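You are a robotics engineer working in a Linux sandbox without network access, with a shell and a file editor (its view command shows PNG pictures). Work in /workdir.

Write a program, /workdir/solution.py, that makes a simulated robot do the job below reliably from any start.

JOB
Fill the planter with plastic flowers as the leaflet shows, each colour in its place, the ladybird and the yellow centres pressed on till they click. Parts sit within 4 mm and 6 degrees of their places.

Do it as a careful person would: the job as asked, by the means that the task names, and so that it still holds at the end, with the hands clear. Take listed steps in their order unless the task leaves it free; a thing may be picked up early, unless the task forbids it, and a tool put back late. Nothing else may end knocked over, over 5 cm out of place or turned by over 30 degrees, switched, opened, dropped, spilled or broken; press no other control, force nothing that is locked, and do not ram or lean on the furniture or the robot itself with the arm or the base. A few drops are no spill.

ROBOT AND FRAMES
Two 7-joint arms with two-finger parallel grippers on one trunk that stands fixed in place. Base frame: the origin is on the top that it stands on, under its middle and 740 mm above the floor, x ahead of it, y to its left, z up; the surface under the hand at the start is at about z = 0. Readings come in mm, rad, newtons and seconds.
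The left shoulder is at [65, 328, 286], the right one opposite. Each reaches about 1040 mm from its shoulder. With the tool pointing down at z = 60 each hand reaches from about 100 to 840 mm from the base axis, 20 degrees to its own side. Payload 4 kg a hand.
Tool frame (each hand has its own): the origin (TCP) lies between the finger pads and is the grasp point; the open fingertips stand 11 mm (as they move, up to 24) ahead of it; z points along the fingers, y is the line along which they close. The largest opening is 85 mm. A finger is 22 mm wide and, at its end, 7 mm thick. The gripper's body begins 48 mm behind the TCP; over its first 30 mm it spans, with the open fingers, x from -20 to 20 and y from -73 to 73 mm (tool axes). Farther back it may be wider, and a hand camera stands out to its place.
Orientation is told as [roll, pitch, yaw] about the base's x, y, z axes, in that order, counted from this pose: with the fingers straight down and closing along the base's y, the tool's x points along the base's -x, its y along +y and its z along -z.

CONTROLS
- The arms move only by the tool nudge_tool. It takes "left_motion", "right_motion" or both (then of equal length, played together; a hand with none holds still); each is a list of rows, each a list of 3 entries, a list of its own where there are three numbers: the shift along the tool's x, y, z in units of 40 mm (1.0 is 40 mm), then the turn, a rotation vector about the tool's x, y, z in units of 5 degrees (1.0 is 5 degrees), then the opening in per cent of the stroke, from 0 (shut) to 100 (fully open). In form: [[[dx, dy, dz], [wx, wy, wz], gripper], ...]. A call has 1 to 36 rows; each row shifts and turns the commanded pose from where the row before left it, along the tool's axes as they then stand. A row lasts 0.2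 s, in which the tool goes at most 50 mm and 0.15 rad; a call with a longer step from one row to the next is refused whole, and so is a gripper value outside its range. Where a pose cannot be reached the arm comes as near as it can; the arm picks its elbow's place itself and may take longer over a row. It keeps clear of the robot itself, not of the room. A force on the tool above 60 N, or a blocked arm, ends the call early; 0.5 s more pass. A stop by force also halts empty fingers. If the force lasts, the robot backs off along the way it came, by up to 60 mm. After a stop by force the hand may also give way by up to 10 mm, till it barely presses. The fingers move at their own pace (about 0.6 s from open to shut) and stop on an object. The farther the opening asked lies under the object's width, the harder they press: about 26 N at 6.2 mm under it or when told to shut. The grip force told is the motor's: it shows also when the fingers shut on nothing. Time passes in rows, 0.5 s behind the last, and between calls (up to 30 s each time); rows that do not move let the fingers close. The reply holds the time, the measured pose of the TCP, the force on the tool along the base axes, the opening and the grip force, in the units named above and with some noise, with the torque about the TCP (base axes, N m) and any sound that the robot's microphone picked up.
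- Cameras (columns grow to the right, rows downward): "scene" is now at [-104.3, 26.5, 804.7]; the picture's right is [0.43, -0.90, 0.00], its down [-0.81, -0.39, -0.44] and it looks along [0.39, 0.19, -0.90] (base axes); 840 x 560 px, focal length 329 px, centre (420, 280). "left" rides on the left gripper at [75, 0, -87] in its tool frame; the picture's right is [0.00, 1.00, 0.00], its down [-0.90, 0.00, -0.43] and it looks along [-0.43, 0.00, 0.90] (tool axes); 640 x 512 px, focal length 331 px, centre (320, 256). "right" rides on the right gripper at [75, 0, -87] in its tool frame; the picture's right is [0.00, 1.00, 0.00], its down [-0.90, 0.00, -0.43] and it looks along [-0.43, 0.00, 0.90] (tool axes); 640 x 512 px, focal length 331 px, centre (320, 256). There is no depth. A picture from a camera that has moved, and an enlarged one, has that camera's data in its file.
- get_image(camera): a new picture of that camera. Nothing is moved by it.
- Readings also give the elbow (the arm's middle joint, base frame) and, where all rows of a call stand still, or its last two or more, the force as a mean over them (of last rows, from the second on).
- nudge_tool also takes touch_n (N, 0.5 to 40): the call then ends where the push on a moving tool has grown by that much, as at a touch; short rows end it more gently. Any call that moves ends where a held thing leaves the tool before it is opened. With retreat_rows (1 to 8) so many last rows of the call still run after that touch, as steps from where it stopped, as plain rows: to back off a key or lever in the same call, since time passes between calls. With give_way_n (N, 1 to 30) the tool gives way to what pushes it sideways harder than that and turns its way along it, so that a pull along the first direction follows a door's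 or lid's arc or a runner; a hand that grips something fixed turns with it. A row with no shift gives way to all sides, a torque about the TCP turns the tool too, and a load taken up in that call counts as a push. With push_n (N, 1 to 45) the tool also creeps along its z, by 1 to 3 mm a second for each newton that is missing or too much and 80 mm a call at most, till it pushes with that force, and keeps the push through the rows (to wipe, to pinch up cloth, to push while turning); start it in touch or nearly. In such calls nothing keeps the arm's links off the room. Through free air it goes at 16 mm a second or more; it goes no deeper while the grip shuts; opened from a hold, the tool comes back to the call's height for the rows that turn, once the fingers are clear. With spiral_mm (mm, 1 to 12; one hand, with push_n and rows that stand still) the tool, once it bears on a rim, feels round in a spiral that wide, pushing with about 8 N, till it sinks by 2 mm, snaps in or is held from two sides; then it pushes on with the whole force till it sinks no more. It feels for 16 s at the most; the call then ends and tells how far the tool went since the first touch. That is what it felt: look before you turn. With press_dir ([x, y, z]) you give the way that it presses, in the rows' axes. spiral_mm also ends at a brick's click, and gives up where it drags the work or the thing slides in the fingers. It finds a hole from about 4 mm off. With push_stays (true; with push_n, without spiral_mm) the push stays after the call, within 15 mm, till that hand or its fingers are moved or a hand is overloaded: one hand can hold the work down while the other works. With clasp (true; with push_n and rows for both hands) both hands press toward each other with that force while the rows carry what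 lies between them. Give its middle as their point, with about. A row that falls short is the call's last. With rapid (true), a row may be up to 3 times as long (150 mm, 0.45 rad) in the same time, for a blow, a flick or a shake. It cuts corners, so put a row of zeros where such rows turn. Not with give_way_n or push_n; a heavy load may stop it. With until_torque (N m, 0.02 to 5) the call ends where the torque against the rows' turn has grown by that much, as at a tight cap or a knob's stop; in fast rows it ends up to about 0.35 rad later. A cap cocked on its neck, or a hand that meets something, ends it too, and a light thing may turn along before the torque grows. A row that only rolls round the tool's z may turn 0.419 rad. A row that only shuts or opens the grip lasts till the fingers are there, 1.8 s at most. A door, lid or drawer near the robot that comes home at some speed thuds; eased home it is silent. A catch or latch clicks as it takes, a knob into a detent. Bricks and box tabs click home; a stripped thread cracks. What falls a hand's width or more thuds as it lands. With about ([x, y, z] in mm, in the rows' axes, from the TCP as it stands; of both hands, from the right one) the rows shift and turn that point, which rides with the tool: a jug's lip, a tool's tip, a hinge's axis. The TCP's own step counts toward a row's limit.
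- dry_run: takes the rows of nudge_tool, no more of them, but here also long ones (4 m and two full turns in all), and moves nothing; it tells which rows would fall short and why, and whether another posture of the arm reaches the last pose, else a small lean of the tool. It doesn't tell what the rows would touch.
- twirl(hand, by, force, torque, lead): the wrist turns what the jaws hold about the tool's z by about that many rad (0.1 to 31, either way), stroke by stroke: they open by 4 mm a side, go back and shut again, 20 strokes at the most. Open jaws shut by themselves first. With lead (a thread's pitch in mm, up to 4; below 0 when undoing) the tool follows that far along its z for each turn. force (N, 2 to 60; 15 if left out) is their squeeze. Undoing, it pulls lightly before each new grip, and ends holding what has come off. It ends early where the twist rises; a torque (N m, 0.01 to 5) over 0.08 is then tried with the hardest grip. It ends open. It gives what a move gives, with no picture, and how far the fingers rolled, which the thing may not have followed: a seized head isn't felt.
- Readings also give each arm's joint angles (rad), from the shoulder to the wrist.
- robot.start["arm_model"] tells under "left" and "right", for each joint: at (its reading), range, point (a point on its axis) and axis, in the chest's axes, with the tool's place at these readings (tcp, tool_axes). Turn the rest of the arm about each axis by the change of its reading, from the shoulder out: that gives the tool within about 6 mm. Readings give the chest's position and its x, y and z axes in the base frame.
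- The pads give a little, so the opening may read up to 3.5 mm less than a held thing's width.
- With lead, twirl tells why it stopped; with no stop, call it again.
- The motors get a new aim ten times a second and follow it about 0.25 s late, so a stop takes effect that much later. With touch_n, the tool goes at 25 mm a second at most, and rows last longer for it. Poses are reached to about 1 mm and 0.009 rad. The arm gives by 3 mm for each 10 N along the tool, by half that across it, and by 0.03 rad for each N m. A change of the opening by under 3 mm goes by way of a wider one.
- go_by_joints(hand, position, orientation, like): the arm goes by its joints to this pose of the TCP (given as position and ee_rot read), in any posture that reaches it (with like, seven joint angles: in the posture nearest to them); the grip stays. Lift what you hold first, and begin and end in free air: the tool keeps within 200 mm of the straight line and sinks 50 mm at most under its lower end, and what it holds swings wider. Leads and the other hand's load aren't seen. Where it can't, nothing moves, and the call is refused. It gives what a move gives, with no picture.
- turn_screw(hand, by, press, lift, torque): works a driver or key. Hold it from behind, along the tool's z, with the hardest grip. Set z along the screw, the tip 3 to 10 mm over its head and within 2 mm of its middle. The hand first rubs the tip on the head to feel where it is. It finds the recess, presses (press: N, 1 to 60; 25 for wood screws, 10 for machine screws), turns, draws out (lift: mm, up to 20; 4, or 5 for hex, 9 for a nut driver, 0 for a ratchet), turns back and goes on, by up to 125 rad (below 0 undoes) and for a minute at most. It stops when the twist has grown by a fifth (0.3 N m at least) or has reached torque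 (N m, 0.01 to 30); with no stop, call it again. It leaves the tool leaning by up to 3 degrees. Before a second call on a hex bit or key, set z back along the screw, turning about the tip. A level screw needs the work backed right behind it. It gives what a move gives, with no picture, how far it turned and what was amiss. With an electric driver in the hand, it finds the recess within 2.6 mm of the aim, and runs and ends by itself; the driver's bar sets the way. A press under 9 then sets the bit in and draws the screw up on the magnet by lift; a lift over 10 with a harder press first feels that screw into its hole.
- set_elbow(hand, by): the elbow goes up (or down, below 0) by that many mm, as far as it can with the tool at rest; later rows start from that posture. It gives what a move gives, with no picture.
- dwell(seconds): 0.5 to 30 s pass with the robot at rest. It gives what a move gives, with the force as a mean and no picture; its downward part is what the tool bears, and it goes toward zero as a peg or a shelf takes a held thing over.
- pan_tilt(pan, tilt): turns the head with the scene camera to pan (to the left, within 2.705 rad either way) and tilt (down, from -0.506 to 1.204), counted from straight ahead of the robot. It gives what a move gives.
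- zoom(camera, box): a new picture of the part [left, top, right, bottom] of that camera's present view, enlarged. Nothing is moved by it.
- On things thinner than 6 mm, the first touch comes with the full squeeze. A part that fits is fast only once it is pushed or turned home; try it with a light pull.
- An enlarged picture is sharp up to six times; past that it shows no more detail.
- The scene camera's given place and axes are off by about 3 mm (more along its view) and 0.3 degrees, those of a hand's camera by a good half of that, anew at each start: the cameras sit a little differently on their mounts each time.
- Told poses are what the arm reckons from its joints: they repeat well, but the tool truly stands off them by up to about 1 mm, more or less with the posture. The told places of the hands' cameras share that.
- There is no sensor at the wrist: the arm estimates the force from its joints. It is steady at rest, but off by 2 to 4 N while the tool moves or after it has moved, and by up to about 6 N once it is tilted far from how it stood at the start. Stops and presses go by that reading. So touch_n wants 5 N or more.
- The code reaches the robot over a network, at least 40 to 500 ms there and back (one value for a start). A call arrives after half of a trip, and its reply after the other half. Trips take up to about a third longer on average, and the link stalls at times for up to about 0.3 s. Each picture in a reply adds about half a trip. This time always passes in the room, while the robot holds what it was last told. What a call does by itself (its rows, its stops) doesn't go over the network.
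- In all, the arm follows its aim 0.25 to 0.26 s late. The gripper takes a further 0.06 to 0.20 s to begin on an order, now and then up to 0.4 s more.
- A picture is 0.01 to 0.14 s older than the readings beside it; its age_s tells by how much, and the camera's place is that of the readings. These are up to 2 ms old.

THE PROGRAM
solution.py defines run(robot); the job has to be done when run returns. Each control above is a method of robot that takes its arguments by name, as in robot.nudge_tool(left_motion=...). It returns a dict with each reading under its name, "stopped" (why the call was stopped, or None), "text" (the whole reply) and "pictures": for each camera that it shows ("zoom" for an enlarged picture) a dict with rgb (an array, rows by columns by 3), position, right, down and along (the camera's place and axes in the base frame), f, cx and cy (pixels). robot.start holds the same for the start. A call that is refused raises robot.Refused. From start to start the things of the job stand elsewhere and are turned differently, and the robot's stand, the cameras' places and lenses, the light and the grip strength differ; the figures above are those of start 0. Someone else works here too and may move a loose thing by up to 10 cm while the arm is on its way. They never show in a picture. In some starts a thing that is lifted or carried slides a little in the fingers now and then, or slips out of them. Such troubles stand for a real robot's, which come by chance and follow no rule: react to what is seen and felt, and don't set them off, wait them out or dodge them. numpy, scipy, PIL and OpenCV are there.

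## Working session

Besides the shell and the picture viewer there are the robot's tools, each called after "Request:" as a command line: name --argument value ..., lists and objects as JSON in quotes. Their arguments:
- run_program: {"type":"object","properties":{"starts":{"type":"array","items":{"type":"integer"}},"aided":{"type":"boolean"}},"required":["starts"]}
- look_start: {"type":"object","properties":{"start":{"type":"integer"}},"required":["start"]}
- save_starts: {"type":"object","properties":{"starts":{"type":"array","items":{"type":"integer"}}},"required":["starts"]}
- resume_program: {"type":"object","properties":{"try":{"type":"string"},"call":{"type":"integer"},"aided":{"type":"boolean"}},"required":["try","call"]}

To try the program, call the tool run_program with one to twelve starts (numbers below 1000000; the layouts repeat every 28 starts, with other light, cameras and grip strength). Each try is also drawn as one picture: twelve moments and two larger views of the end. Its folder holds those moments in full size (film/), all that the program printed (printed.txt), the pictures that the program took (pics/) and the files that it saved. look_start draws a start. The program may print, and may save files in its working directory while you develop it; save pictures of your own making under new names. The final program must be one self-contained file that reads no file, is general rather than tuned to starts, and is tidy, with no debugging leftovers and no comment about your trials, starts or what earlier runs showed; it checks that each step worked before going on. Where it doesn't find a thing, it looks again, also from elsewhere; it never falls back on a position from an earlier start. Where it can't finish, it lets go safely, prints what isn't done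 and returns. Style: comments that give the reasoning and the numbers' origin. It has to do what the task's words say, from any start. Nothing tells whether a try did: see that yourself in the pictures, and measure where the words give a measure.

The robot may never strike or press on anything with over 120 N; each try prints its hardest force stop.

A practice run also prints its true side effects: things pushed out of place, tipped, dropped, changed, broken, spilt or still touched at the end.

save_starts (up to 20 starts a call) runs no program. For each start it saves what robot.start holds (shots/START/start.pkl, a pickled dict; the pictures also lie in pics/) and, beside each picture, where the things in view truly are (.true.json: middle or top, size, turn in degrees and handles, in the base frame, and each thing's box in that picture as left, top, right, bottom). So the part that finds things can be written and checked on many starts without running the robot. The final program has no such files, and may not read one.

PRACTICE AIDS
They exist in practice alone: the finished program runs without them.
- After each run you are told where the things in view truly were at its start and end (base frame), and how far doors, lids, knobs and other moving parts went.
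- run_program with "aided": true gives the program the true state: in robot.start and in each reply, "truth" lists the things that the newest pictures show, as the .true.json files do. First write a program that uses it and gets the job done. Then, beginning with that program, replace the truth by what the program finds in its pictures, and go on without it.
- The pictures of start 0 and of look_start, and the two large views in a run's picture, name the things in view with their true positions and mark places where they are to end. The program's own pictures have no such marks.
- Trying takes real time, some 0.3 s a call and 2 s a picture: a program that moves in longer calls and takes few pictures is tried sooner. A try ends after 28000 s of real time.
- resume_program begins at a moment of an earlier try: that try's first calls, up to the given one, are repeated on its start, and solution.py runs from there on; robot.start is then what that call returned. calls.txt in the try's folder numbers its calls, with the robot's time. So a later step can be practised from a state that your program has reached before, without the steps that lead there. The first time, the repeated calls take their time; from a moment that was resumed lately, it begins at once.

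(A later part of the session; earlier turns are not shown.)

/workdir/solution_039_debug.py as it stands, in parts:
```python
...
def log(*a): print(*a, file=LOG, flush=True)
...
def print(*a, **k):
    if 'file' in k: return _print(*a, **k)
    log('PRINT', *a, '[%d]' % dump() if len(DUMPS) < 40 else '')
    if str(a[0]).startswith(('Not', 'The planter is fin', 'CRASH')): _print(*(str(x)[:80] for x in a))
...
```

View /workdir/pics/collar66.png

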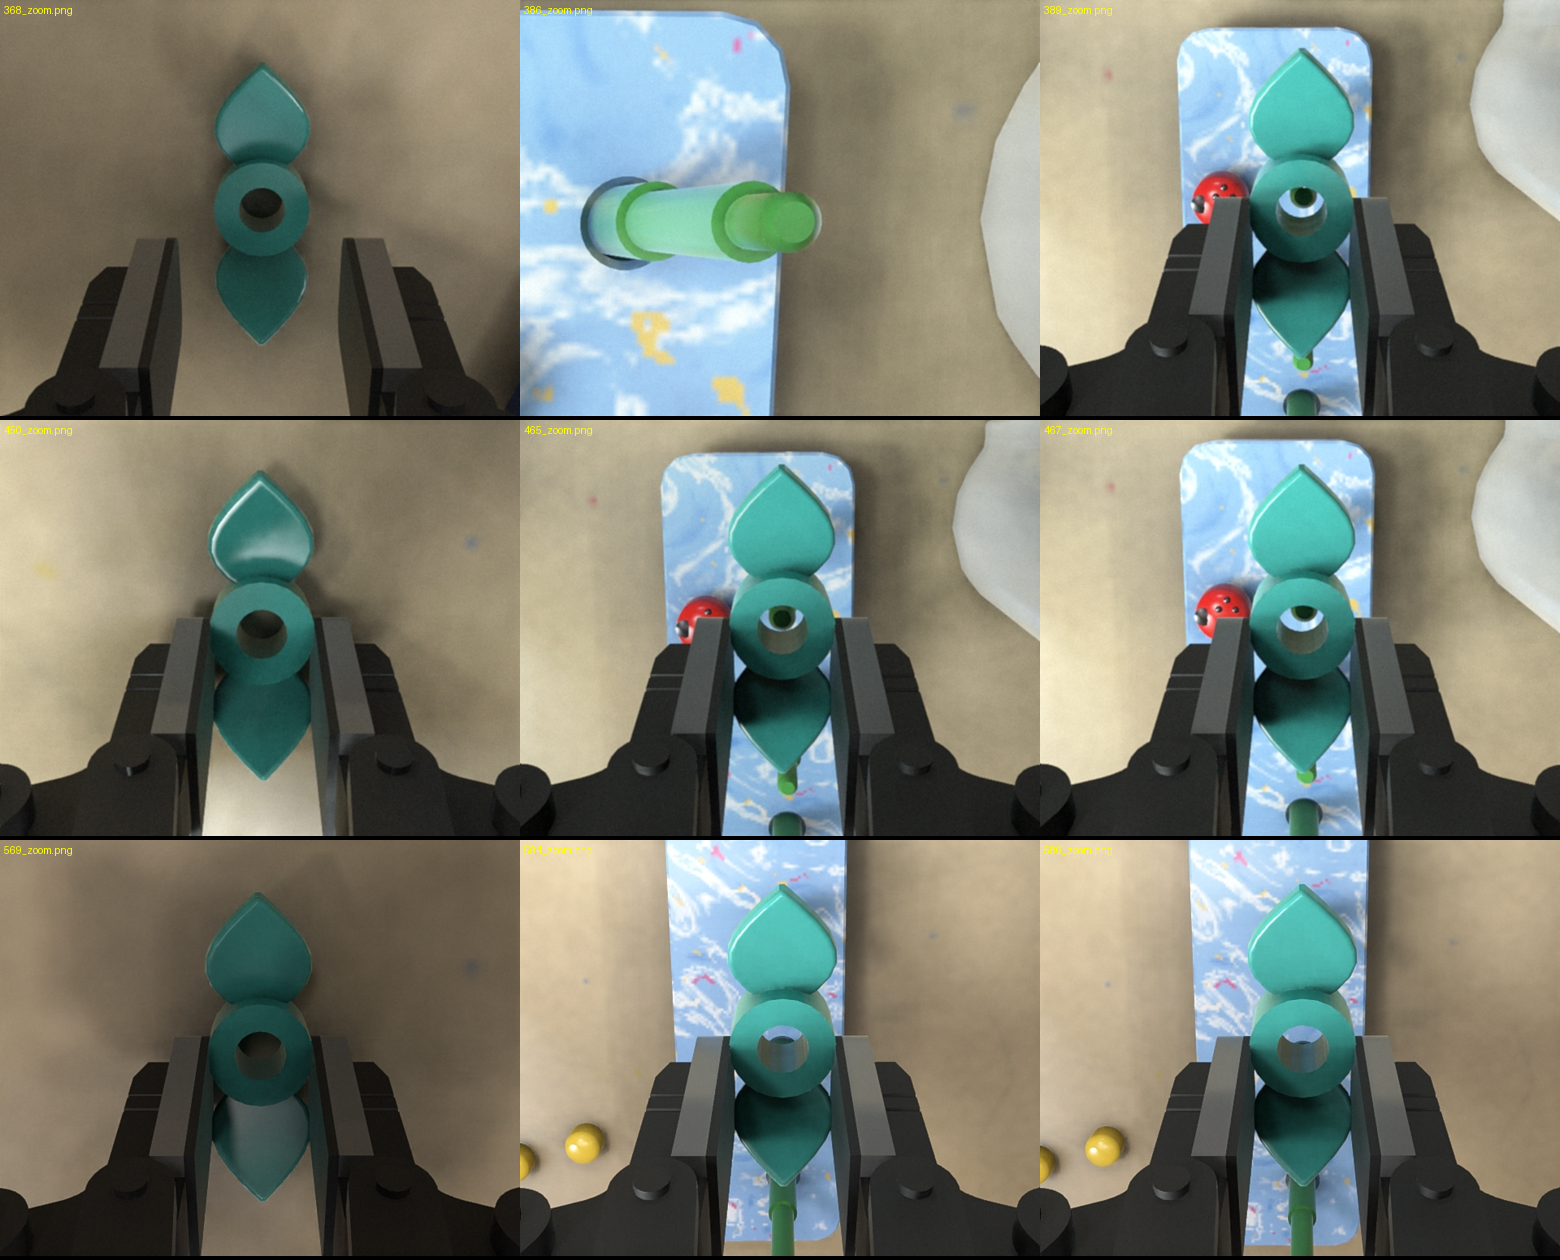

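```bash
cd /workdir && python - <<'E'
import glob,re,collections
S=collections.defaultdict(list)
for f in glob.glob('runs/03[89]_*/log.txt')+glob.glob('runs/04[01]_*/log.txt'):
    kind=None;n=0
    for l in open(f):
        if l.startswith('====='):
            if kind and n: S[kind].append(n)
            kind=next((k for k in('collar','stem','head','centre','ladybird') if k in l),None);n=0
        elif l.startswith('lowered'): n+=1
for k,v in S.items(): print(k,len(v),sorted(collections.Counter(v).items()))
E
grep -n '#' solution.py | grep -v -- '-----' | sed 's/^\([0-9]*\):.*# /\1 /' | cut -c1-110 | head -170
```

```text
ladybird 36 [(1, 36)]
stem 185 [(1, 158), (2, 11), (3, 4), (4, 8), (5, 1), (6, 2), (7, 1)]
collar 111 [(1, 61), (2, 17), (3, 11), (4, 3), (5, 2), (6, 3), (7, 5), (8, 2), (9, 1), (10, 1), (11, 1), (16, 4)]
head 175 [(1, 175)]
centre 175 [(1, 175)]
23 twelve directions all round
24 the tool's axes at roll = pitch = yaw = 0
117 Sizes are measured in close-up pictures. Each body's origin is the middle of its underside.
119 share of an outline that must be found to believe in a thing
120 a stem's sides alone, which fit any green line, are about 0.7 of its outline
138 from less tilt, it falls back
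139 many things are small and nearly round
167 length of the thick foot and of the thin tip
175 A stem is held by its middle section with its tip well short of the palm. A collar is
176 held across its hub, a head between one petal and the two opposite it, and the ladybird
177 anywhere but on its bump of a head.
189 The ladybird's black head and spots: distance from its axis, degrees from its x, radius.
193 the dark rim lies under the lead-in
201 how far the peg or a stem's tip goes into its cap
204 The leaflet is an A3 board leaning back by 30 degrees. In its view from above, the five
205 yellow centres make a level row; its origin is on the table under the middle one.
217 holds that did not work
218 how often no view of it, or no hold on it, was to be had
232 holds with which a part could not be seated
263 Pictures are scaled so that the table top gets this colour. Hue (degrees) and strength
264 are then taken in the plane (log red/green, log blue/green) about the colour of white
265 plastic. Each entry gives the hue sector that a colour fills and its least strength.
284 for a hand camera, the pose of its tool
326 What reaches behind the camera is cut off just before it.
364 a glossy stem mirrors what is under it, and is olive over wood
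459 The sides of a white part mirror the table, so its edge shows only by being sharp.
468 The colour classes say which edge it is; the colour's steepest change says where.
507 Neighbouring edge points err together, so each counts as good to 0.5 mm only.
539 a tie goes to the nearer
573 Against a background of much the same hue, the guess itself may be the better start.
580 Glare can whiten more than half of a glossy part.
670 Lying on or against something is less likely, and has more freedom to fit.
689 so that shading on the red doesn't count
797 four sure colours settle the fifth
816 a hole is found to about 0.1 mm
830 N; the force reading wanders by up to 4 N on the move
833 the last joint ends at 3.05 rad either way
834 The robot keeps its arms apart. Within about 12 mm, dry_run stops where these balls on the hand
835 (x, y, z, radius) would touch the other arm's links.
901 sharp up to six times
920 the two arms are mirrored
923 what it holds, and its pose in the tool's frame
924 points along the other arm, when that is parked
925 by how much HAND_BALLS are trusted to err on the safe side
926 poses that it set out for and did not get to
929 rows count from the commanded pose, which is not told
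943 the palm's near edge is bevelled
969 at 120 mm the hand meets the arm's own base
1056 held off by the other arm
1093 of the map of heights; what pictures show is kept at twice that
1096 nothing on the tables stands higher than the leaflets
1097 carries the scene camera
1098 the mast stands on the top, which thus reaches back at least this far
1099 sideways clearances by which poses are graded
1119 The robot stands on the table, so the strip just ahead of it is mostly bare top.
1121 its corners; walls run behind it and along its right end
1140 five in a line, 46 mm apart, give 145 and 0
1193 these are put into the map by their own shapes
1195 How far out each ray is known to be free; an arm's base hides what lies behind it.
1223 nothing stands over the leaflet
1242 the fingers clear the leaflets' top edges, which are at 260 mm
1243 so does a tall stem in them; much higher, the wrist cannot point down
1293 A way that begins or ends in a tight place is as tight. And whatever the map says of
1294 the place where the hand is, it can rise from there.
1305 the smaller clears the walls
1321 a slip is no fault of the way
1332 Short swings keep close to the planned arc, and restore the elbow-up posture. Near the
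1333 robot's own body a swing is refused sooner than a straight move falls short.
1395 a kit is laid out within about 600 mm, and a part may be moved by 100
1404 the head begins facing the work
1405 places where a part seemed to be, but was not when seen from close by
1406 for each sort and colour of which a part went astray, where that was
1434 the kit is laid out in front of its leaflet
1441 Each search looks from other angles than the one before.
1476 The leaflet is sought where something small and blue is printed or lies.
1511 a stem's foot is sunk
1617 across the row, the stems hide least
1626 not hidden
1692 too far away to work on the planter; it can still fetch things
1702 The tool truly leans by up to 0.6 degrees from what the joints tell.
1726 the fingers open this much wider than the part
1727 half a finger's width, and its thickness
1728 half the palm's width, plus a stem tip's radius and as much to spare
1729 a stem stands 86 mm out of its collar, and the palm is 70 mm above a held one
1730 cost of each clearance
1731 cost of setting a part down on the way to its seat
1732 a cost that only repeated failures add up to
1734 To right a fallen part the hand leans further, until its body or its camera nears the table.
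1737 a part at this height clears the finished flowers
1739 `way_out` is the level shift that takes the hand out from under the flowers, if it is there.
1762 The more a pad leans, the nearer its lowest corner comes to the part's middle.
1766 Held further up the pads' edge, it lets its stem pass the palm at less lean.
1870 Rays that slope by less than 0.4 to the fingers pass any part. The best one crosses
1871 the row a little off the vertical: no green lies behind the tip, and an error in
1872 height hardly shows as a shift.
1892 Seen along the row, the stems would hide one another.
1908 a detour that has not helped is not worth repeating
1912 leaning the other way rights it by up to 0.9 rad more
1945 the cheapest of each length and rough direction
1983 the lean at which the part is upright
1992 It ends upright, on its side or, from 100 degrees on, on its rounded top.
2015 N; the gentlest that snaps a cap on leaves it least strained
2016 A part that catches stands 7 mm high or more; the grip's height is known to about 3 mm.
2018 the job allows 6 degrees, and the pictures are good to one
2020 a lead-in takes a part from about 0.7 mm off
2030 a fit may degenerate
2049 until it has worked
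2115 the closing fingers centre it
2118 The closing fingers may turn it, but they do not lift or tip it.
2157 A turn about its own axis leaves it held as well as before.
2175 lets emptied fingers close
2179 most likely, and it is inspected next
2207 A stem leans by up to a degree in its hole, so only its top tells where to aim.
2245 across first, then down between the flowers
2271 Friction holds a part that lands on a lead-in or on a stem's shoulder, and a loose stem
2272 follows any rubbing on it. So the part is lifted off and tried a little to one side.
2304 it has been sought from both sides
2307 it cannot have left, so it is only hidden
2347 the next attempt sets it down where it can be gripped better
2368 one arm's trouble must not hold up the other
```

Request:
run_program --starts '[68,69,70,71,72,73,74,75,76,77,78,79]'

```text
start 68: the program ran to its end; ended at 1297 s after 875 calls; force stops 0; side effects: none; picture: runs/043_start68/film.png
truly, at the start (base frame, mm): marbled planter middle [300.0, 60.0, 24.0], turned -90.0 degrees; tall stem middle [435.0, -231.0, 78.0], turned -87.0 degrees; flower head middle [613.0, 373.0, 6.0], turned 127.0 degrees; leaf collar middle [447.0, 343.0, 7.0], turned 40.0 degrees; short stem middle [439.0, -323.0, 58.0], turned -87.0 degrees; flower head middle [171.0, 338.0, 6.0], turned 21.0 degrees; tall stem middle [437.0, -277.0, 78.0], turned -87.0 degrees; flower head middle [204.0, 145.0, 6.0], turned -106.0 degrees; leaf collar middle [340.0, 529.0, 7.0], turned 144.0 degrees; short stem middle [433.0, -185.0, 58.0], turned -87.0 degrees; flower head middle [407.0, 223.0, 6.0], turned -175.0 degrees; tall stem middle [441.0, -369.0, 78.0], turned -87.0 degrees; flower head middle [348.0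, 337.0, 6.0], turned 21.0 degrees; leaf collar middle [441.0, 63.0, 7.0], turned -79.0 degrees; flower centre middle [324.0, -356.0, 7.0], turned 172.0 degrees; flower centre middle [231.0, -236.0, 7.0], turned 15.0 degrees
truly, at the end (base frame, mm): marbled planter middle [300.0, 60.0, 24.0], turned -90.0 degrees; tall stem middle [310.0, 180.0, 84.0], turned 18.0 degrees; flower head middle [308.0, 182.0, 143.0], turned 125.0 degrees; leaf collar middle [310.0, 61.0, 77.0], turned 90.0 degrees; short stem middle [310.0, 0.0, 64.0], turned 19.0 degrees; flower head middle [309.0, 122.0, 103.0], turned 126.0 degrees; tall stem middle [310.0, 60.0, 84.0], turned -41.0 degrees; flower head middle [311.0, 62.0, 143.0], turned 54.0 degrees; leaf collar middle [310.0, -60.0, 77.0], turned -90.0 degrees; short stem middle [310.0, 120.0, 64.0], turned -161.0 degrees; flower head middle [308.0, -1.0, 103.0], turned -162.0 degrees; tall stem middle [310.0, -60.0, 84.0], turned -28.0 degrees; flower head middle [313.0, -60.0, 143.0], turned -18.0 degrees; leaf collar middle [310.0, 181.0, 77.0], turned -90.0 degrees; flower centre middle [310.0, -60.0, 156.0], turned -113.0 degrees; flower centre middle [310.0, 180.0, 156.0], turned 46.0 degrees
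The teal leaf collar of flower 5: it is no longer where it was seen.
The teal leaf collar of flower 5: the left arm did not arrive (stopped (left hand): the held thing left the tool; the commanded pose is now the measured one).
The teal leaf collar of flower 5: the fingers could not get at it.
The planter is finished.

start 69: the program ran to its end; ended at 1188 s after 802 calls; force stops 0; side effects: none; picture: runs/043_start69/film.png
truly, at the start (base frame, mm): marbled planter middle [235.0, -68.0, 24.0], turned -14.0 degrees; tall stem middle [548.0, -336.0, 78.0], turned -94.0 degrees; flower head middle [416.0, 165.0, 6.0], turned -155.0 degrees; leaf collar middle [571.0, 404.0, 7.0], turned 118.0 degrees; short stem middle [542.0, -427.0, 58.0], turned -94.0 degrees; flower head middle [205.0, 138.0, 6.0], turned -156.0 degrees; tall stem middle [545.0, -382.0, 78.0], turned -94.0 degrees; flower head middle [189.0, 370.0, 6.0], turned -91.0 degrees; leaf collar middle [531.0, 254.0, 7.0], turned -150.0 degrees; short stem middle [551.0, -290.0, 58.0], turned -94.0 degrees; flower head middle [411.0, 338.0, 6.0], turned -122.0 degrees; tall stem middle [539.0, -473.0, 78.0], turned -94.0 degrees; flower head middle [285.0, 122.0, 6.0], turned 74.0 degrees; leaf collar middle [80.0, 164.0, 7.0], turned -29.0 degrees; flower centre middle [339.0, 44.0, 7.0], turned 169.0 degrees; flower centre middle [224.0, -401.0, 7.0], turned 124.0 degrees
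truly, at the end (base frame, mm): marbled planter middle [235.0, -68.0, 24.0], turned -14.0 degrees; tall stem middle [122.0, -29.0, 84.0], turned -123.0 degrees; flower head middle [122.0, -28.0, 143.0], turned 58.0 degrees; leaf collar middle [354.0, -88.0, 77.0], turned 166.0 degrees; short stem middle [296.0, -73.0, 64.0], turned -109.0 degrees; flower head middle [181.0, -46.0, 103.0], turned -86.0 degrees; tall stem middle [238.0, -58.0, 84.0], turned 27.0 degrees; flower head middle [240.0, -59.0, 143.0], turned -14.0 degrees; leaf collar middle [238.0, -59.0, 77.0], turned -14.0 degrees; flower head middle [297.0, -76.0, 103.0], turned -87.0 degrees; tall stem middle [354.0, -88.0, 84.0], turned -33.0 degrees; flower head middle [356.0, -86.0, 143.0], turned 57.0 degrees; leaf collar middle [122.0, -29.0, 77.0], turned -14.0 degrees; flower centre middle [180.0, -44.0, 116.0], turned 109.0 degrees; flower centre middle [122.0, -29.0, 156.0], turned 140.0 degrees; flower centre middle [238.0, -58.0, 156.0], turned 93.0 degrees
The planter is finished.

start 70: the program ran to its end; ended at 1101 s after 777 calls; force stops 0; side effects: none; picture: runs/043_start70/film.png
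truly, at the start (base frame, mm): marbled planter middle [230.0, 184.0, 24.0], turned 174.0 degrees; tall stem middle [393.0, -223.0, 78.0], turned -118.0 degrees; flower head middle [410.0, 462.0, 6.0], turned -142.0 degrees; leaf collar middle [314.0, -21.0, 7.0], turned -44.0 degrees; short stem middle [350.0, -304.0, 58.0], turned -118.0 degrees; flower head middle [269.0, 280.0, 6.0], turned -178.0 degrees; tall stem middle [371.0, -263.0, 78.0], turned -118.0 degrees; flower head middle [505.0, 306.0, 6.0], turned 54.0 degrees; leaf collar middle [429.0, 14.0, 7.0], turned -29.0 degrees; short stem middle [415.0, -182.0, 58.0], turned -118.0 degrees; flower head middle [319.0, 385.0, 6.0], turned 176.0 degrees; tall stem middle [328.0, -344.0, 78.0], turned -118.0 degrees; flower head middle [236.0, 67.0, 6.0], turned -50.0 degrees; leaf collar middle [165.0, 329.0, 7.0], turned -141.0 degrees; flower centre middle [398.0, -44.0, 7.0], turned -140.0 degrees; flower centre middle [171.0, 105.0, 7.0], turned -169.0 degrees
truly, at the end (base frame, mm): marbled planter middle [230.0, 184.0, 24.0], turned 174.0 degrees; tall stem middle [348.0, 162.0, 84.0], turned -86.0 degrees; flower head middle [345.0, 161.0, 143.0], turned 174.0 degrees; leaf collar middle [228.0, 173.0, 77.0], turned 174.0 degrees; short stem middle [169.0, 180.0, 64.0], turned -93.0 degrees; flower head middle [290.0, 169.0, 103.0], turned 30.0 degrees; tall stem middle [229.0, 174.0, 84.0], turned -62.0 degrees; flower head middle [231.0, 175.0, 143.0], turned 31.0 degrees; leaf collar middle [109.0, 185.0, 77.0], turned 174.0 degrees; short stem middle [288.0, 167.0, 64.0], turned -92.0 degrees; flower head middle [169.0, 182.0, 103.0], turned 102.0 degrees; tall stem middle [109.0,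 185.0, 84.0], turned -78.0 degrees; flower head middle [108.0, 183.0, 143.0], turned -113.0 degrees; leaf collar middle [348.0, 161.0, 77.0], turned 175.0 degrees; flower centre middle [229.0, 174.0, 156.0], turned -131.0 degrees; flower centre middle [288.0, 168.0, 116.0], turned -55.0 degrees
The planter is finished.

start 71: the program ran to its end; ended at 1234 s after 848 calls; force stops 0; side effects: none; picture: runs/043_start71/film.png
truly, at the start (base frame, mm): marbled planter middle [207.0, -7.0, 24.0], turned 102.0 degrees; tall stem middle [554.0, -293.0, 78.0], turned -108.0 degrees; flower head middle [408.0, 248.0, 6.0], turned -1.0 degrees; leaf collar middle [432.0, -48.0, 7.0], turned 59.0 degrees; short stem middle [526.0, -381.0, 58.0], turned -108.0 degrees; flower head middle [438.0, 388.0, 6.0], turned -90.0 degrees; tall stem middle [540.0, -337.0, 78.0], turned -108.0 degrees; flower head middle [314.0, 281.0, 6.0], turned -176.0 degrees; leaf collar middle [312.0, -14.0, 7.0], turned -104.0 degrees; short stem middle [568.0, -250.0, 58.0], turned -108.0 degrees; flower head middle [176.0, 290.0, 6.0], turned 124.0 degrees; tall stem middle [512.0, -425.0, 78.0], turned -108.0 degrees; flower head middle [362.0, 144.0, 6.0], turned -175.0 degrees; leaf collar middle [338.0, 422.0, 7.0], turned 17.0 degrees; flower centre middle [327.0, -225.0, 7.0], turned -39.0 degrees; flower centre middle [359.0, -79.0, 7.0], turned 166.0 degrees
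truly, at the end (base frame, mm): marbled planter middle [209.0, -6.0, 24.0], turned 102.0 degrees; flower head middle [221.0, -126.0, 143.0], turned 172.0 degrees; leaf collar middle [199.0, -8.0, 77.0], turned -78.0 degrees; short stem middle [188.0, 51.0, 64.0], turned -141.0 degrees; flower head middle [209.0, -67.0, 103.0], turned 174.0 degrees; tall stem middle [199.0, -8.0, 84.0], turned -66.0 degrees; flower head middle [199.0, -6.0, 143.0], turned 103.0 degrees; leaf collar middle [224.0, -125.0, 77.0], turned -79.0 degrees; flower head middle [187.0, 53.0, 103.0], turned 101.0 degrees; tall stem middle [176.0, 109.0, 84.0], turned -96.0 degrees; flower head middle [173.0, 109.0, 143.0], turned 174.0 degrees; leaf collar middle [176.0, 110.0, 77.0], turned -79.0 degrees; flower centre middle [188.0, 51.0, 116.0], turned -12.0 degrees; flower centre middle [211.0, -67.0, 116.0], turned -153.0 degrees; flower centre middle [223.0, -126.0, 156.0], turned -146.0 degrees; flower centre middle [199.0, -8.0, 156.0], turned -168.0 degrees
The pink head of flower 5: it is no longer where it was seen.
The planter is finished.

start 72: the program ran to its end; ended at 1276 s after 784 calls; force stops 0; side effects: none; picture: runs/043_start72/film.png
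truly, at the start (base frame, mm): marbled planter middle [315.0, 71.0, 24.0], turned 1.0 degrees; tall stem middle [463.0, -231.0, 78.0], turned -87.0 degrees; flower head middle [366.0, 296.0, 6.0], turned -166.0 degrees; leaf collar middle [415.0, 211.0, 7.0], turned 134.0 degrees; short stem middle [467.0, -323.0, 58.0], turned -87.0 degrees; flower head middle [286.0, 265.0, 6.0], turned -179.0 degrees; tall stem middle [465.0, -277.0, 78.0], turned -87.0 degrees; flower head middle [354.0, 486.0, 6.0], turned 163.0 degrees; leaf collar middle [304.0, 177.0, 7.0], turned -127.0 degrees; short stem middle [460.0, -185.0, 58.0], turned -87.0 degrees; flower head middle [515.0, 392.0, 6.0], turned -78.0 degrees; tall stem middle [470.0, -369.0, 78.0], turned -87.0 degrees; flower head middle [159.0, 224.0, 6.0], turned -115.0 degrees; leaf collar middle [441.0, 489.0, 7.0], turned 47.0 degrees; flower centre middle [464.0, -46.0, 7.0], turned 89.0 degrees; flower centre middle [306.0, -2.0, 7.0], turned -10.0 degrees
truly, at the end (base frame, mm): marbled planter middle [316.0, 71.0, 24.0], turned 1.0 degrees; tall stem middle [195.0, 78.0, 84.0], turned -85.0 degrees; flower head middle [193.0, 79.0, 143.0], turned 145.0 degrees; leaf collar middle [315.0, 81.0, 77.0], turned 1.0 degrees; short stem middle [375.0, 82.0, 64.0], turned -99.0 degrees; flower head middle [253.0, 81.0, 103.0], turned 146.0 degrees; tall stem middle [315.0, 81.0, 84.0], turned -42.0 degrees; flower head middle [314.0, 82.0, 143.0], turned 144.0 degrees; leaf collar middle [195.0, 78.0, 77.0], turned 1.0 degrees; short stem middle [255.0, 80.0, 64.0], turned -70.0 degrees; flower head middle [378.0, 83.0, 103.0], turned 2.0 degrees; tall stem middle [435.0, 84.0, 84.0], turned -25.0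 degrees; flower head middle [436.0, 82.0, 143.0], turned -71.0 degrees; leaf collar middle [435.0, 84.0, 77.0], turned -179.0 degrees; flower centre middle [315.0, 81.0, 156.0], turned 91.0 degrees; flower centre middle [255.0, 80.0, 116.0], turned 126.0 degrees
The planter is finished.

start 73: the program ran to its end; ended at 1318 s after 890 calls; force stops 0; side effects: none; picture: runs/043_start73/film.png
truly, at the start (base frame, mm): marbled planter middle [184.0, 549.0, 24.0], turned -154.0 degrees; tall stem middle [486.0, 266.0, 78.0], turned -85.0 degrees; flower head middle [642.0, 823.0, 6.0], turned -35.0 degrees; leaf collar middle [296.0, 371.0, 7.0], turned -113.0 degrees; short stem middle [494.0, 174.0, 58.0], turned -85.0 degrees; flower head middle [494.0, 532.0, 6.0], turned 154.0 degrees; tall stem middle [490.0, 220.0, 78.0], turned -85.0 degrees; flower head middle [190.0, 719.0, 6.0], turned 66.0 degrees; leaf collar middle [425.0, 685.0, 7.0], turned -159.0 degrees; short stem middle [482.0, 312.0, 58.0], turned -85.0 degrees; flower head middle [419.0, 839.0, 6.0], turned -133.0 degrees; tall stem middle [498.0, 128.0, 78.0], turned -85.0 degrees; flower head middle [318.0, 869.0, 6.0], turned 78.0 degrees; leaf collar middle [104.0, 766.0, 7.0], turned -54.0 degrees; flower centre middle [174.0, 342.0, 7.0], turned 155.0 degrees; flower centre middle [166.0, 179.0, 7.0], turned 101.0 degrees
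truly, at the end (base frame, mm): marbled planter middle [183.0, 549.0, 24.0], turned -154.0 degrees; tall stem middle [296.0, 593.0, 84.0], turned 107.0 degrees; flower head middle [296.0, 591.0, 143.0], turned -83.0 degrees; leaf collar middle [296.0, 592.0, 77.0], turned 26.0 degrees; short stem middle [134.0, 514.0, 64.0], turned -74.0 degrees; flower head middle [243.0, 568.0, 103.0], turned 62.0 degrees; tall stem middle [187.0, 540.0, 84.0], turned -15.0 degrees; flower head middle [188.0, 542.0, 143.0], turned 62.0 degrees; leaf collar middle [79.0, 489.0, 77.0], turned 26.0 degrees; short stem middle [242.0, 566.0, 64.0], turned 106.0 degrees; flower head middle [132.0, 513.0, 103.0], turned -155.0 degrees; tall stem middle [79.0, 489.0, 84.0], turned 1.0 degrees; flower head middle [77.0, 490.0, 143.0], turned 134.0 degrees; leaf collar middle [187.0, 540.0, 77.0], turned 26.0 degrees; flower centre middle [134.0, 514.0, 116.0], turned -45.0 degrees; flower centre middle [242.0, 566.0, 116.0], turned 104.0 degrees
The teal leaf collar of flower 1: it would not go in.
The planter is finished.

start 74: the program ran to its end; ended at 1519 s after 929 calls; force stops 0; side effects: none; picture: runs/043_start74/film.png
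truly, at the start (base frame, mm): marbled planter middle [241.0, -46.0, 24.0], turned -77.0 degrees; tall stem middle [449.0, -303.0, 78.0], turned -91.0 degrees; flower head middle [465.0, -151.0, 6.0], turned 130.0 degrees; leaf collar middle [408.0, -37.0, 7.0], turned -86.0 degrees; short stem middle [447.0, -395.0, 58.0], turned -91.0 degrees; flower head middle [302.0, 200.0, 6.0], turned -8.0 degrees; tall stem middle [448.0, -349.0, 78.0], turned -91.0 degrees; flower head middle [148.0, 167.0, 6.0], turned 41.0 degrees; leaf collar middle [457.0, 297.0, 7.0], turned 144.0 degrees; short stem middle [449.0, -257.0, 58.0], turned -91.0 degrees; flower head middle [344.0, 274.0, 6.0], turned 24.0 degrees; tall stem middle [447.0, -441.0, 78.0], turned -91.0 degrees; flower head middle [561.0, 320.0, 6.0], turned 43.0 degrees; leaf collar middle [366.0, 401.0, 7.0], turned -144.0 degrees; flower centre middle [544.0, -254.0, 7.0], turned 27.0 degrees; flower centre middle [330.0, -404.0, 7.0], turned 49.0 degrees
truly, at the end (base frame, mm): marbled planter middle [241.0, -46.0, 24.0], turned -77.0 degrees; tall stem middle [224.0, 74.0, 84.0], turned 12.0 degrees; flower head middle [223.0, 73.0, 143.0], turned -150.0 degrees; leaf collar middle [224.0, 74.0, 77.0], turned -78.0 degrees; short stem middle [264.0, -102.0, 64.0], turned 12.0 degrees; flower head middle [235.0, 16.0, 103.0], turned 139.0 degrees; tall stem middle [251.0, -43.0, 84.0], turned -18.0 degrees; flower head middle [251.0, -45.0, 143.0], turned -77.0 degrees; leaf collar middle [251.0, -44.0, 77.0], turned -75.0 degrees; short stem middle [238.0, 15.0, 64.0], turned -161.0 degrees; flower head middle [261.0, -101.0, 103.0], turned 138.0 degrees; tall stem middle [277.0, -161.0, 84.0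], turned -33.0 degrees; flower head middle [279.0, -160.0, 143.0], turned -6.0 degrees; leaf collar middle [277.0, -160.0, 77.0], turned -77.0 degrees; flower centre middle [224.0, 74.0, 156.0], turned 114.0 degrees; flower centre middle [251.0, -43.0, 156.0], turned 126.0 degrees
The teal leaf collar of flower 1: it has slid too far in the fingers.
The yellow centre of flower 3: the right arm did not arrive (stopped (right hand): the held thing left the tool; the commanded pose is now the measured one).
The yellow centre of flower 5: the right arm did not arrive (stopped (right hand): the held thing left the tool; the commanded pose is now the measured one).
The planter is finished.

start 75: the program ran to its end; ended at 1111 s after 819 calls; force stops 0; side effects: none; picture: runs/043_start75/film.png
truly, at the start (base frame, mm): marbled planter middle [290.0, -42.0, 24.0], turned -91.0 degrees; tall stem middle [462.0, -280.0, 78.0], turned -104.0 degrees; flower head middle [155.0, 175.0, 6.0], turned -48.0 degrees; leaf collar middle [423.0, -3.0, 7.0], turned 77.0 degrees; short stem middle [440.0, -369.0, 58.0], turned -104.0 degrees; flower head middle [489.0, 320.0, 6.0], turned -93.0 degrees; tall stem middle [451.0, -325.0, 78.0], turned -104.0 degrees; flower head middle [406.0, 107.0, 6.0], turned -131.0 degrees; leaf collar middle [580.0, 373.0, 7.0], turned 113.0 degrees; short stem middle [473.0, -236.0, 58.0], turned -104.0 degrees; flower head middle [195.0, -93.0, 6.0], turned 55.0 degrees; tall stem middle [429.0, -414.0, 78.0], turned -104.0 degrees; flower head middle [368.0, 339.0, 6.0], turned -10.0 degrees; leaf collar middle [266.0, 199.0, 7.0], turned -47.0 degrees; flower centre middle [401.0, -130.0, 7.0], turned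 156.0 degrees; flower centre middle [265.0, -300.0, 7.0], turned -53.0 degrees
truly, at the end (base frame, mm): marbled planter middle [290.0, -42.0, 24.0], turned -91.0 degrees; tall stem middle [301.0, 78.0, 84.0], turned -164.0 degrees; flower head middle [302.0, 80.0, 143.0], turned 54.0 degrees; leaf collar middle [301.0, 78.0, 77.0], turned 90.0 degrees; short stem middle [299.0, -102.0, 64.0], turned 17.0 degrees; flower head middle [299.0, 20.0, 103.0], turned 126.0 degrees; tall stem middle [300.0, -42.0, 84.0], turned -42.0 degrees; flower head middle [298.0, -43.0, 143.0], turned -163.0 degrees; leaf collar middle [298.0, -162.0, 77.0], turned 89.0 degrees; flower head middle [298.0, -101.0, 103.0], turned 124.0 degrees; tall stem middle [299.0, -162.0, 84.0], turned -44.0 degrees; flower head middle [301.0, -162.0, 143.0], turned -19.0 degrees; leaf collar middle [300.0, -42.0, 77.0], turned -91.0 degrees; flower centre middle [300.0, 18.0, 116.0], turned -130.0 degrees; flower centre middle [300.0, -42.0, 156.0], turned -54.0 degrees; flower centre middle [299.0, -162.0, 156.0], turned 42.0 degrees
The red head of flower 1: the right arm did not arrive (stopped (right hand): the held thing left the tool; the commanded pose is now the measured one).
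The planter is finished.

start 76: the program ran to its end; ended at 1458 s after 840 calls; force stops 0; side effects: none; picture: runs/043_start76/film.png
truly, at the start (base frame, mm): marbled planter middle [334.0, -50.0, 24.0], turned -93.0 degrees; tall stem middle [493.0, -329.0, 78.0], turned -95.0 degrees; flower head middle [398.0, 428.0, 6.0], turned 98.0 degrees; leaf collar middle [224.0, 342.0, 7.0], turned 13.0 degrees; short stem middle [485.0, -421.0, 58.0], turned -95.0 degrees; flower head middle [146.0, -86.0, 6.0], turned -113.0 degrees; tall stem middle [489.0, -375.0, 78.0], turned -95.0 degrees; flower head middle [179.0, 127.0, 6.0], turned -35.0 degrees; leaf collar middle [295.0, 171.0, 7.0], turned 122.0 degrees; short stem middle [497.0, -283.0, 58.0], turned -95.0 degrees; flower head middle [434.0, 160.0, 6.0], turned -104.0 degrees; tall stem middle [482.0, -467.0, 78.0], turned -95.0 degrees; flower head middle [310.0, 377.0, 6.0], turned 150.0 degrees; leaf collar middle [453.0, 76.0, 7.0], turned -180.0 degrees; flower centre middle [310.0, -298.0, 7.0], turned -158.0 degrees; flower centre middle [396.0, -306.0, 7.0], turned 59.0 degrees
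truly, at the end (base frame, mm): marbled planter middle [335.0, -50.0, 24.0], turned -93.0 degrees; tall stem middle [351.0, 70.0, 84.0], turned 6.0 degrees; flower head middle [349.0, 69.0, 143.0], turned -166.0 degrees; leaf collar middle [338.0, -169.0, 77.0], turned -93.0 degrees; short stem middle [341.0, -110.0, 64.0], turned 3.0 degrees; flower head middle [348.0, 8.0, 103.0], turned -94.0 degrees; tall stem middle [345.0, -50.0, 84.0], turned -38.0 degrees; flower head middle [345.0, -52.0, 143.0], turned -93.0 degrees; leaf collar middle [345.0, -50.0, 77.0], turned -93.0 degrees; short stem middle [348.0, 10.0, 64.0], turned -175.0 degrees; flower head middle [340.0, -109.0, 103.0], turned 123.0 degrees; tall stem middle [338.0, -170.0, 84.0], turned -84.0 degrees; flower head middle [337.0, -168.0, 143.0], turned 123.0 degrees; leaf collar middle [351.0, 70.0, 77.0], turned -95.0 degrees; flower centre middle [341.0, -110.0, 116.0], turned -71.0 degrees; flower centre middle [351.0, 70.0, 156.0], turned 71.0 degrees
The white head of flower 2: it is no longer where it was seen.
The planter is finished.

start 77: the program ran to its end; ended at 1046 s after 792 calls; force stops 0; side effects: none; picture: runs/043_start77/film.png
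truly, at the start (base frame, mm): marbled planter middle [345.0, 46.0, 24.0], turned 178.0 degrees; tall stem middle [520.0, -240.0, 78.0], turned -96.0 degrees; flower head middle [402.0, 362.0, 6.0], turned 84.0 degrees; leaf collar middle [283.0, 431.0, 7.0], turned 115.0 degrees; short stem middle [511.0, -332.0, 58.0], turned -96.0 degrees; flower head middle [368.0, 260.0, 6.0], turned 57.0 degrees; tall stem middle [515.0, -286.0, 78.0], turned -96.0 degrees; flower head middle [390.0, 515.0, 6.0], turned -76.0 degrees; leaf collar middle [371.0, 170.0, 7.0], turned -90.0 degrees; short stem middle [525.0, -195.0, 58.0], turned -96.0 degrees; flower head middle [422.0, 437.0, 6.0], turned -153.0 degrees; tall stem middle [506.0, -378.0, 78.0], turned -96.0 degrees; flower head middle [462.0, 255.0, 6.0], turned -26.0 degrees; leaf collar middle [181.0, 155.0, 7.0], turned 58.0 degrees; flower centre middle [141.0, 1.0, 7.0], turned 68.0 degrees; flower centre middle [328.0, -78.0, 7.0], turned 92.0 degrees
truly, at the end (base frame, mm): marbled planter middle [344.0, 47.0, 24.0], turned 178.0 degrees; tall stem middle [464.0, 33.0, 84.0], turned -100.0 degrees; flower head middle [466.0, 32.0, 143.0], turned -38.0 degrees; leaf collar middle [224.0, 41.0, 77.0], turned -2.0 degrees; short stem middle [284.0, 39.0, 64.0], turned -40.0 degrees; flower head middle [406.0, 34.0, 103.0], turned -39.0 degrees; tall stem middle [344.0, 37.0, 84.0], turned -67.0 degrees; flower head middle [344.0, 35.0, 143.0], turned -110.0 degrees; leaf collar middle [464.0, 33.0, 77.0], turned 178.0 degrees; short stem middle [404.0, 35.0, 64.0], turned 67.0 degrees; flower head middle [283.0, 41.0, 103.0], turned 106.0 degrees; tall stem middle [224.0, 40.0, 84.0], turned -21.0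 degrees; flower head middle [227.0, 39.0, 143.0], turned -38.0 degrees; leaf collar middle [344.0, 37.0, 77.0], turned -2.0 degrees; flower centre middle [284.0, 39.0, 116.0], turned 36.0 degrees; flower centre middle [404.0, 35.0, 116.0], turned 118.0 degrees
The planter is finished.

start 78: the program ran to its end; ended at 1350 s after 898 calls; force stops 0; side effects: none; picture: runs/043_start78/film.png
truly, at the start (base frame, mm): marbled planter middle [263.0, 17.0, 24.0], turned -89.0 degrees; tall stem middle [477.0, -246.0, 78.0], turned -97.0 degrees; flower head middle [402.0, 147.0, 6.0], turned 127.0 degrees; leaf collar middle [136.0, 184.0, 7.0], turned -143.0 degrees; short stem middle [466.0, -337.0, 58.0], turned -97.0 degrees; flower head middle [321.0, 222.0, 6.0], turned -176.0 degrees; tall stem middle [471.0, -292.0, 78.0], turned -97.0 degrees; flower head middle [234.0, 293.0, 6.0], turned 2.0 degrees; leaf collar middle [421.0, 404.0, 7.0], turned 4.0 degrees; short stem middle [483.0, -200.0, 58.0], turned -97.0 degrees; flower head middle [329.0, 348.0, 6.0], turned 167.0 degrees; tall stem middle [460.0, -383.0, 78.0], turned -97.0 degrees; flower head middle [351.0, 24.0, 6.0], turned -98.0 degrees; leaf collar middle [224.0, 422.0, 7.0], turned -109.0 degrees; flower centre middle [164.0, -6.0, 7.0], turned -50.0 degrees; flower centre middle [300.0, -210.0, 7.0], turned -70.0 degrees
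truly, at the end (base frame, mm): marbled planter middle [263.0, 17.0, 24.0], turned -89.0 degrees; tall stem middle [270.0, 137.0, 84.0], turned 7.0 degrees; flower head middle [271.0, 139.0, 143.0], turned 56.0 degrees; leaf collar middle [270.0, 137.0, 77.0], turned -89.0 degrees; short stem middle [275.0, -43.0, 64.0], turned -141.0 degrees; flower head middle [269.0, 76.0, 103.0], turned -161.0 degrees; tall stem middle [273.0, 17.0, 84.0], turned -39.0 degrees; flower head middle [275.0, 16.0, 143.0], turned -17.0 degrees; leaf collar middle [276.0, -104.0, 77.0], turned -88.0 degrees; short stem middle [271.0, 77.0, 64.0], turned 20.0 degrees; flower head middle [272.0, -44.0, 103.0], turned -161.0 degrees; tall stem middle [276.0, -103.0, 84.0], turned -156.0 degrees; flower head middle [277.0, -105.0, 143.0], turned -88.0 degrees; leaf collar middle [273.0, 17.0, 77.0], turned -88.0 degrees; flower centre middle [271.0, 77.0, 116.0], turned -78.0 degrees; flower centre middle [270.0, 137.0, 156.0], turned -54.0 degrees
The red head of flower 1: the right arm did not arrive (stopped in row 6 (right hand): the held thing left the tool; the commanded pose is now the measured one).
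The purple head of flower 3: it has slid too far in the fingers.
The planter is finished.

start 79: the program ran to its end; ended at 1464 s after 836 calls; force stops 0; side effects: none; picture: runs/043_start79/film.png
truly, at the start (base frame, mm): marbled planter middle [256.0, 240.0, 24.0], turned -96.0 degrees; tall stem middle [450.0, -59.0, 78.0], turned -90.0 degrees; flower head middle [539.0, 570.0, 6.0], turned 88.0 degrees; leaf collar middle [277.0, 441.0, 7.0], turned 145.0 degrees; short stem middle [450.0, -151.0, 58.0], turned -90.0 degrees; tall stem middle [450.0, -105.0, 78.0], turned -90.0 degrees; leaf collar middle [407.0, 135.0, 7.0], turned 34.0 degrees; short stem middle [450.0, -13.0, 58.0], turned -90.0 degrees; flower head middle [457.0, 642.0, 6.0], turned 60.0 degrees; tall stem middle [450.0, -197.0, 78.0], turned -90.0 degrees; flower head middle [408.0, 348.0, 6.0], turned 86.0 degrees; leaf collar middle [394.0, 204.0, 7.0], turned -153.0 degrees; flower centre middle [293.0, -64.0, 7.0], turned 134.0 degrees; flower centre middle [376.0, 6.0, 7.0], turned -7.0 degrees; flower centre middle [210.0, -43.0, 7.0], turned 107.0 degrees; flower centre middle [370.0, 51.0, 7.0], turned -110.0 degrees
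truly, at the end (base frame, mm): marbled planter middle [256.0, 240.0, 24.0], turned -96.0 degrees; tall stem middle [278.0, 358.0, 84.0], turned -6.0 degrees; flower head middle [279.0, 359.0, 143.0], turned 48.0 degrees; leaf collar middle [253.0, 119.0, 77.0], turned -96.0 degrees; short stem middle [259.0, 179.0, 64.0], turned -170.0 degrees; flower head middle [270.0, 300.0, 103.0], turned 120.0 degrees; tall stem middle [266.0, 238.0, 84.0], turned -36.0 degrees; flower head middle [266.0, 236.0, 143.0], turned -96.0 degrees; leaf collar middle [266.0, 238.0, 77.0], turned 84.0 degrees; short stem middle [272.0, 298.0, 64.0], turned 9.0 degrees; flower head middle [260.0, 177.0, 103.0], turned -95.0 degrees; tall stem middle [253.0, 119.0, 84.0], turned -96.0 degrees; flower head middle [254.0, 121.0, 143.0], turned 48.0 degrees; leaf collar middle [278.0, 358.0, 77.0], turned 85.0 degrees; flower centre middle [253.0, 119.0, 156.0], turned 127.0 degrees; flower centre middle [278.0, 358.0, 156.0], turned 47.0 degrees
The teal leaf collar of flower 5: the fingers could not get at it.
The planter is finished.
```

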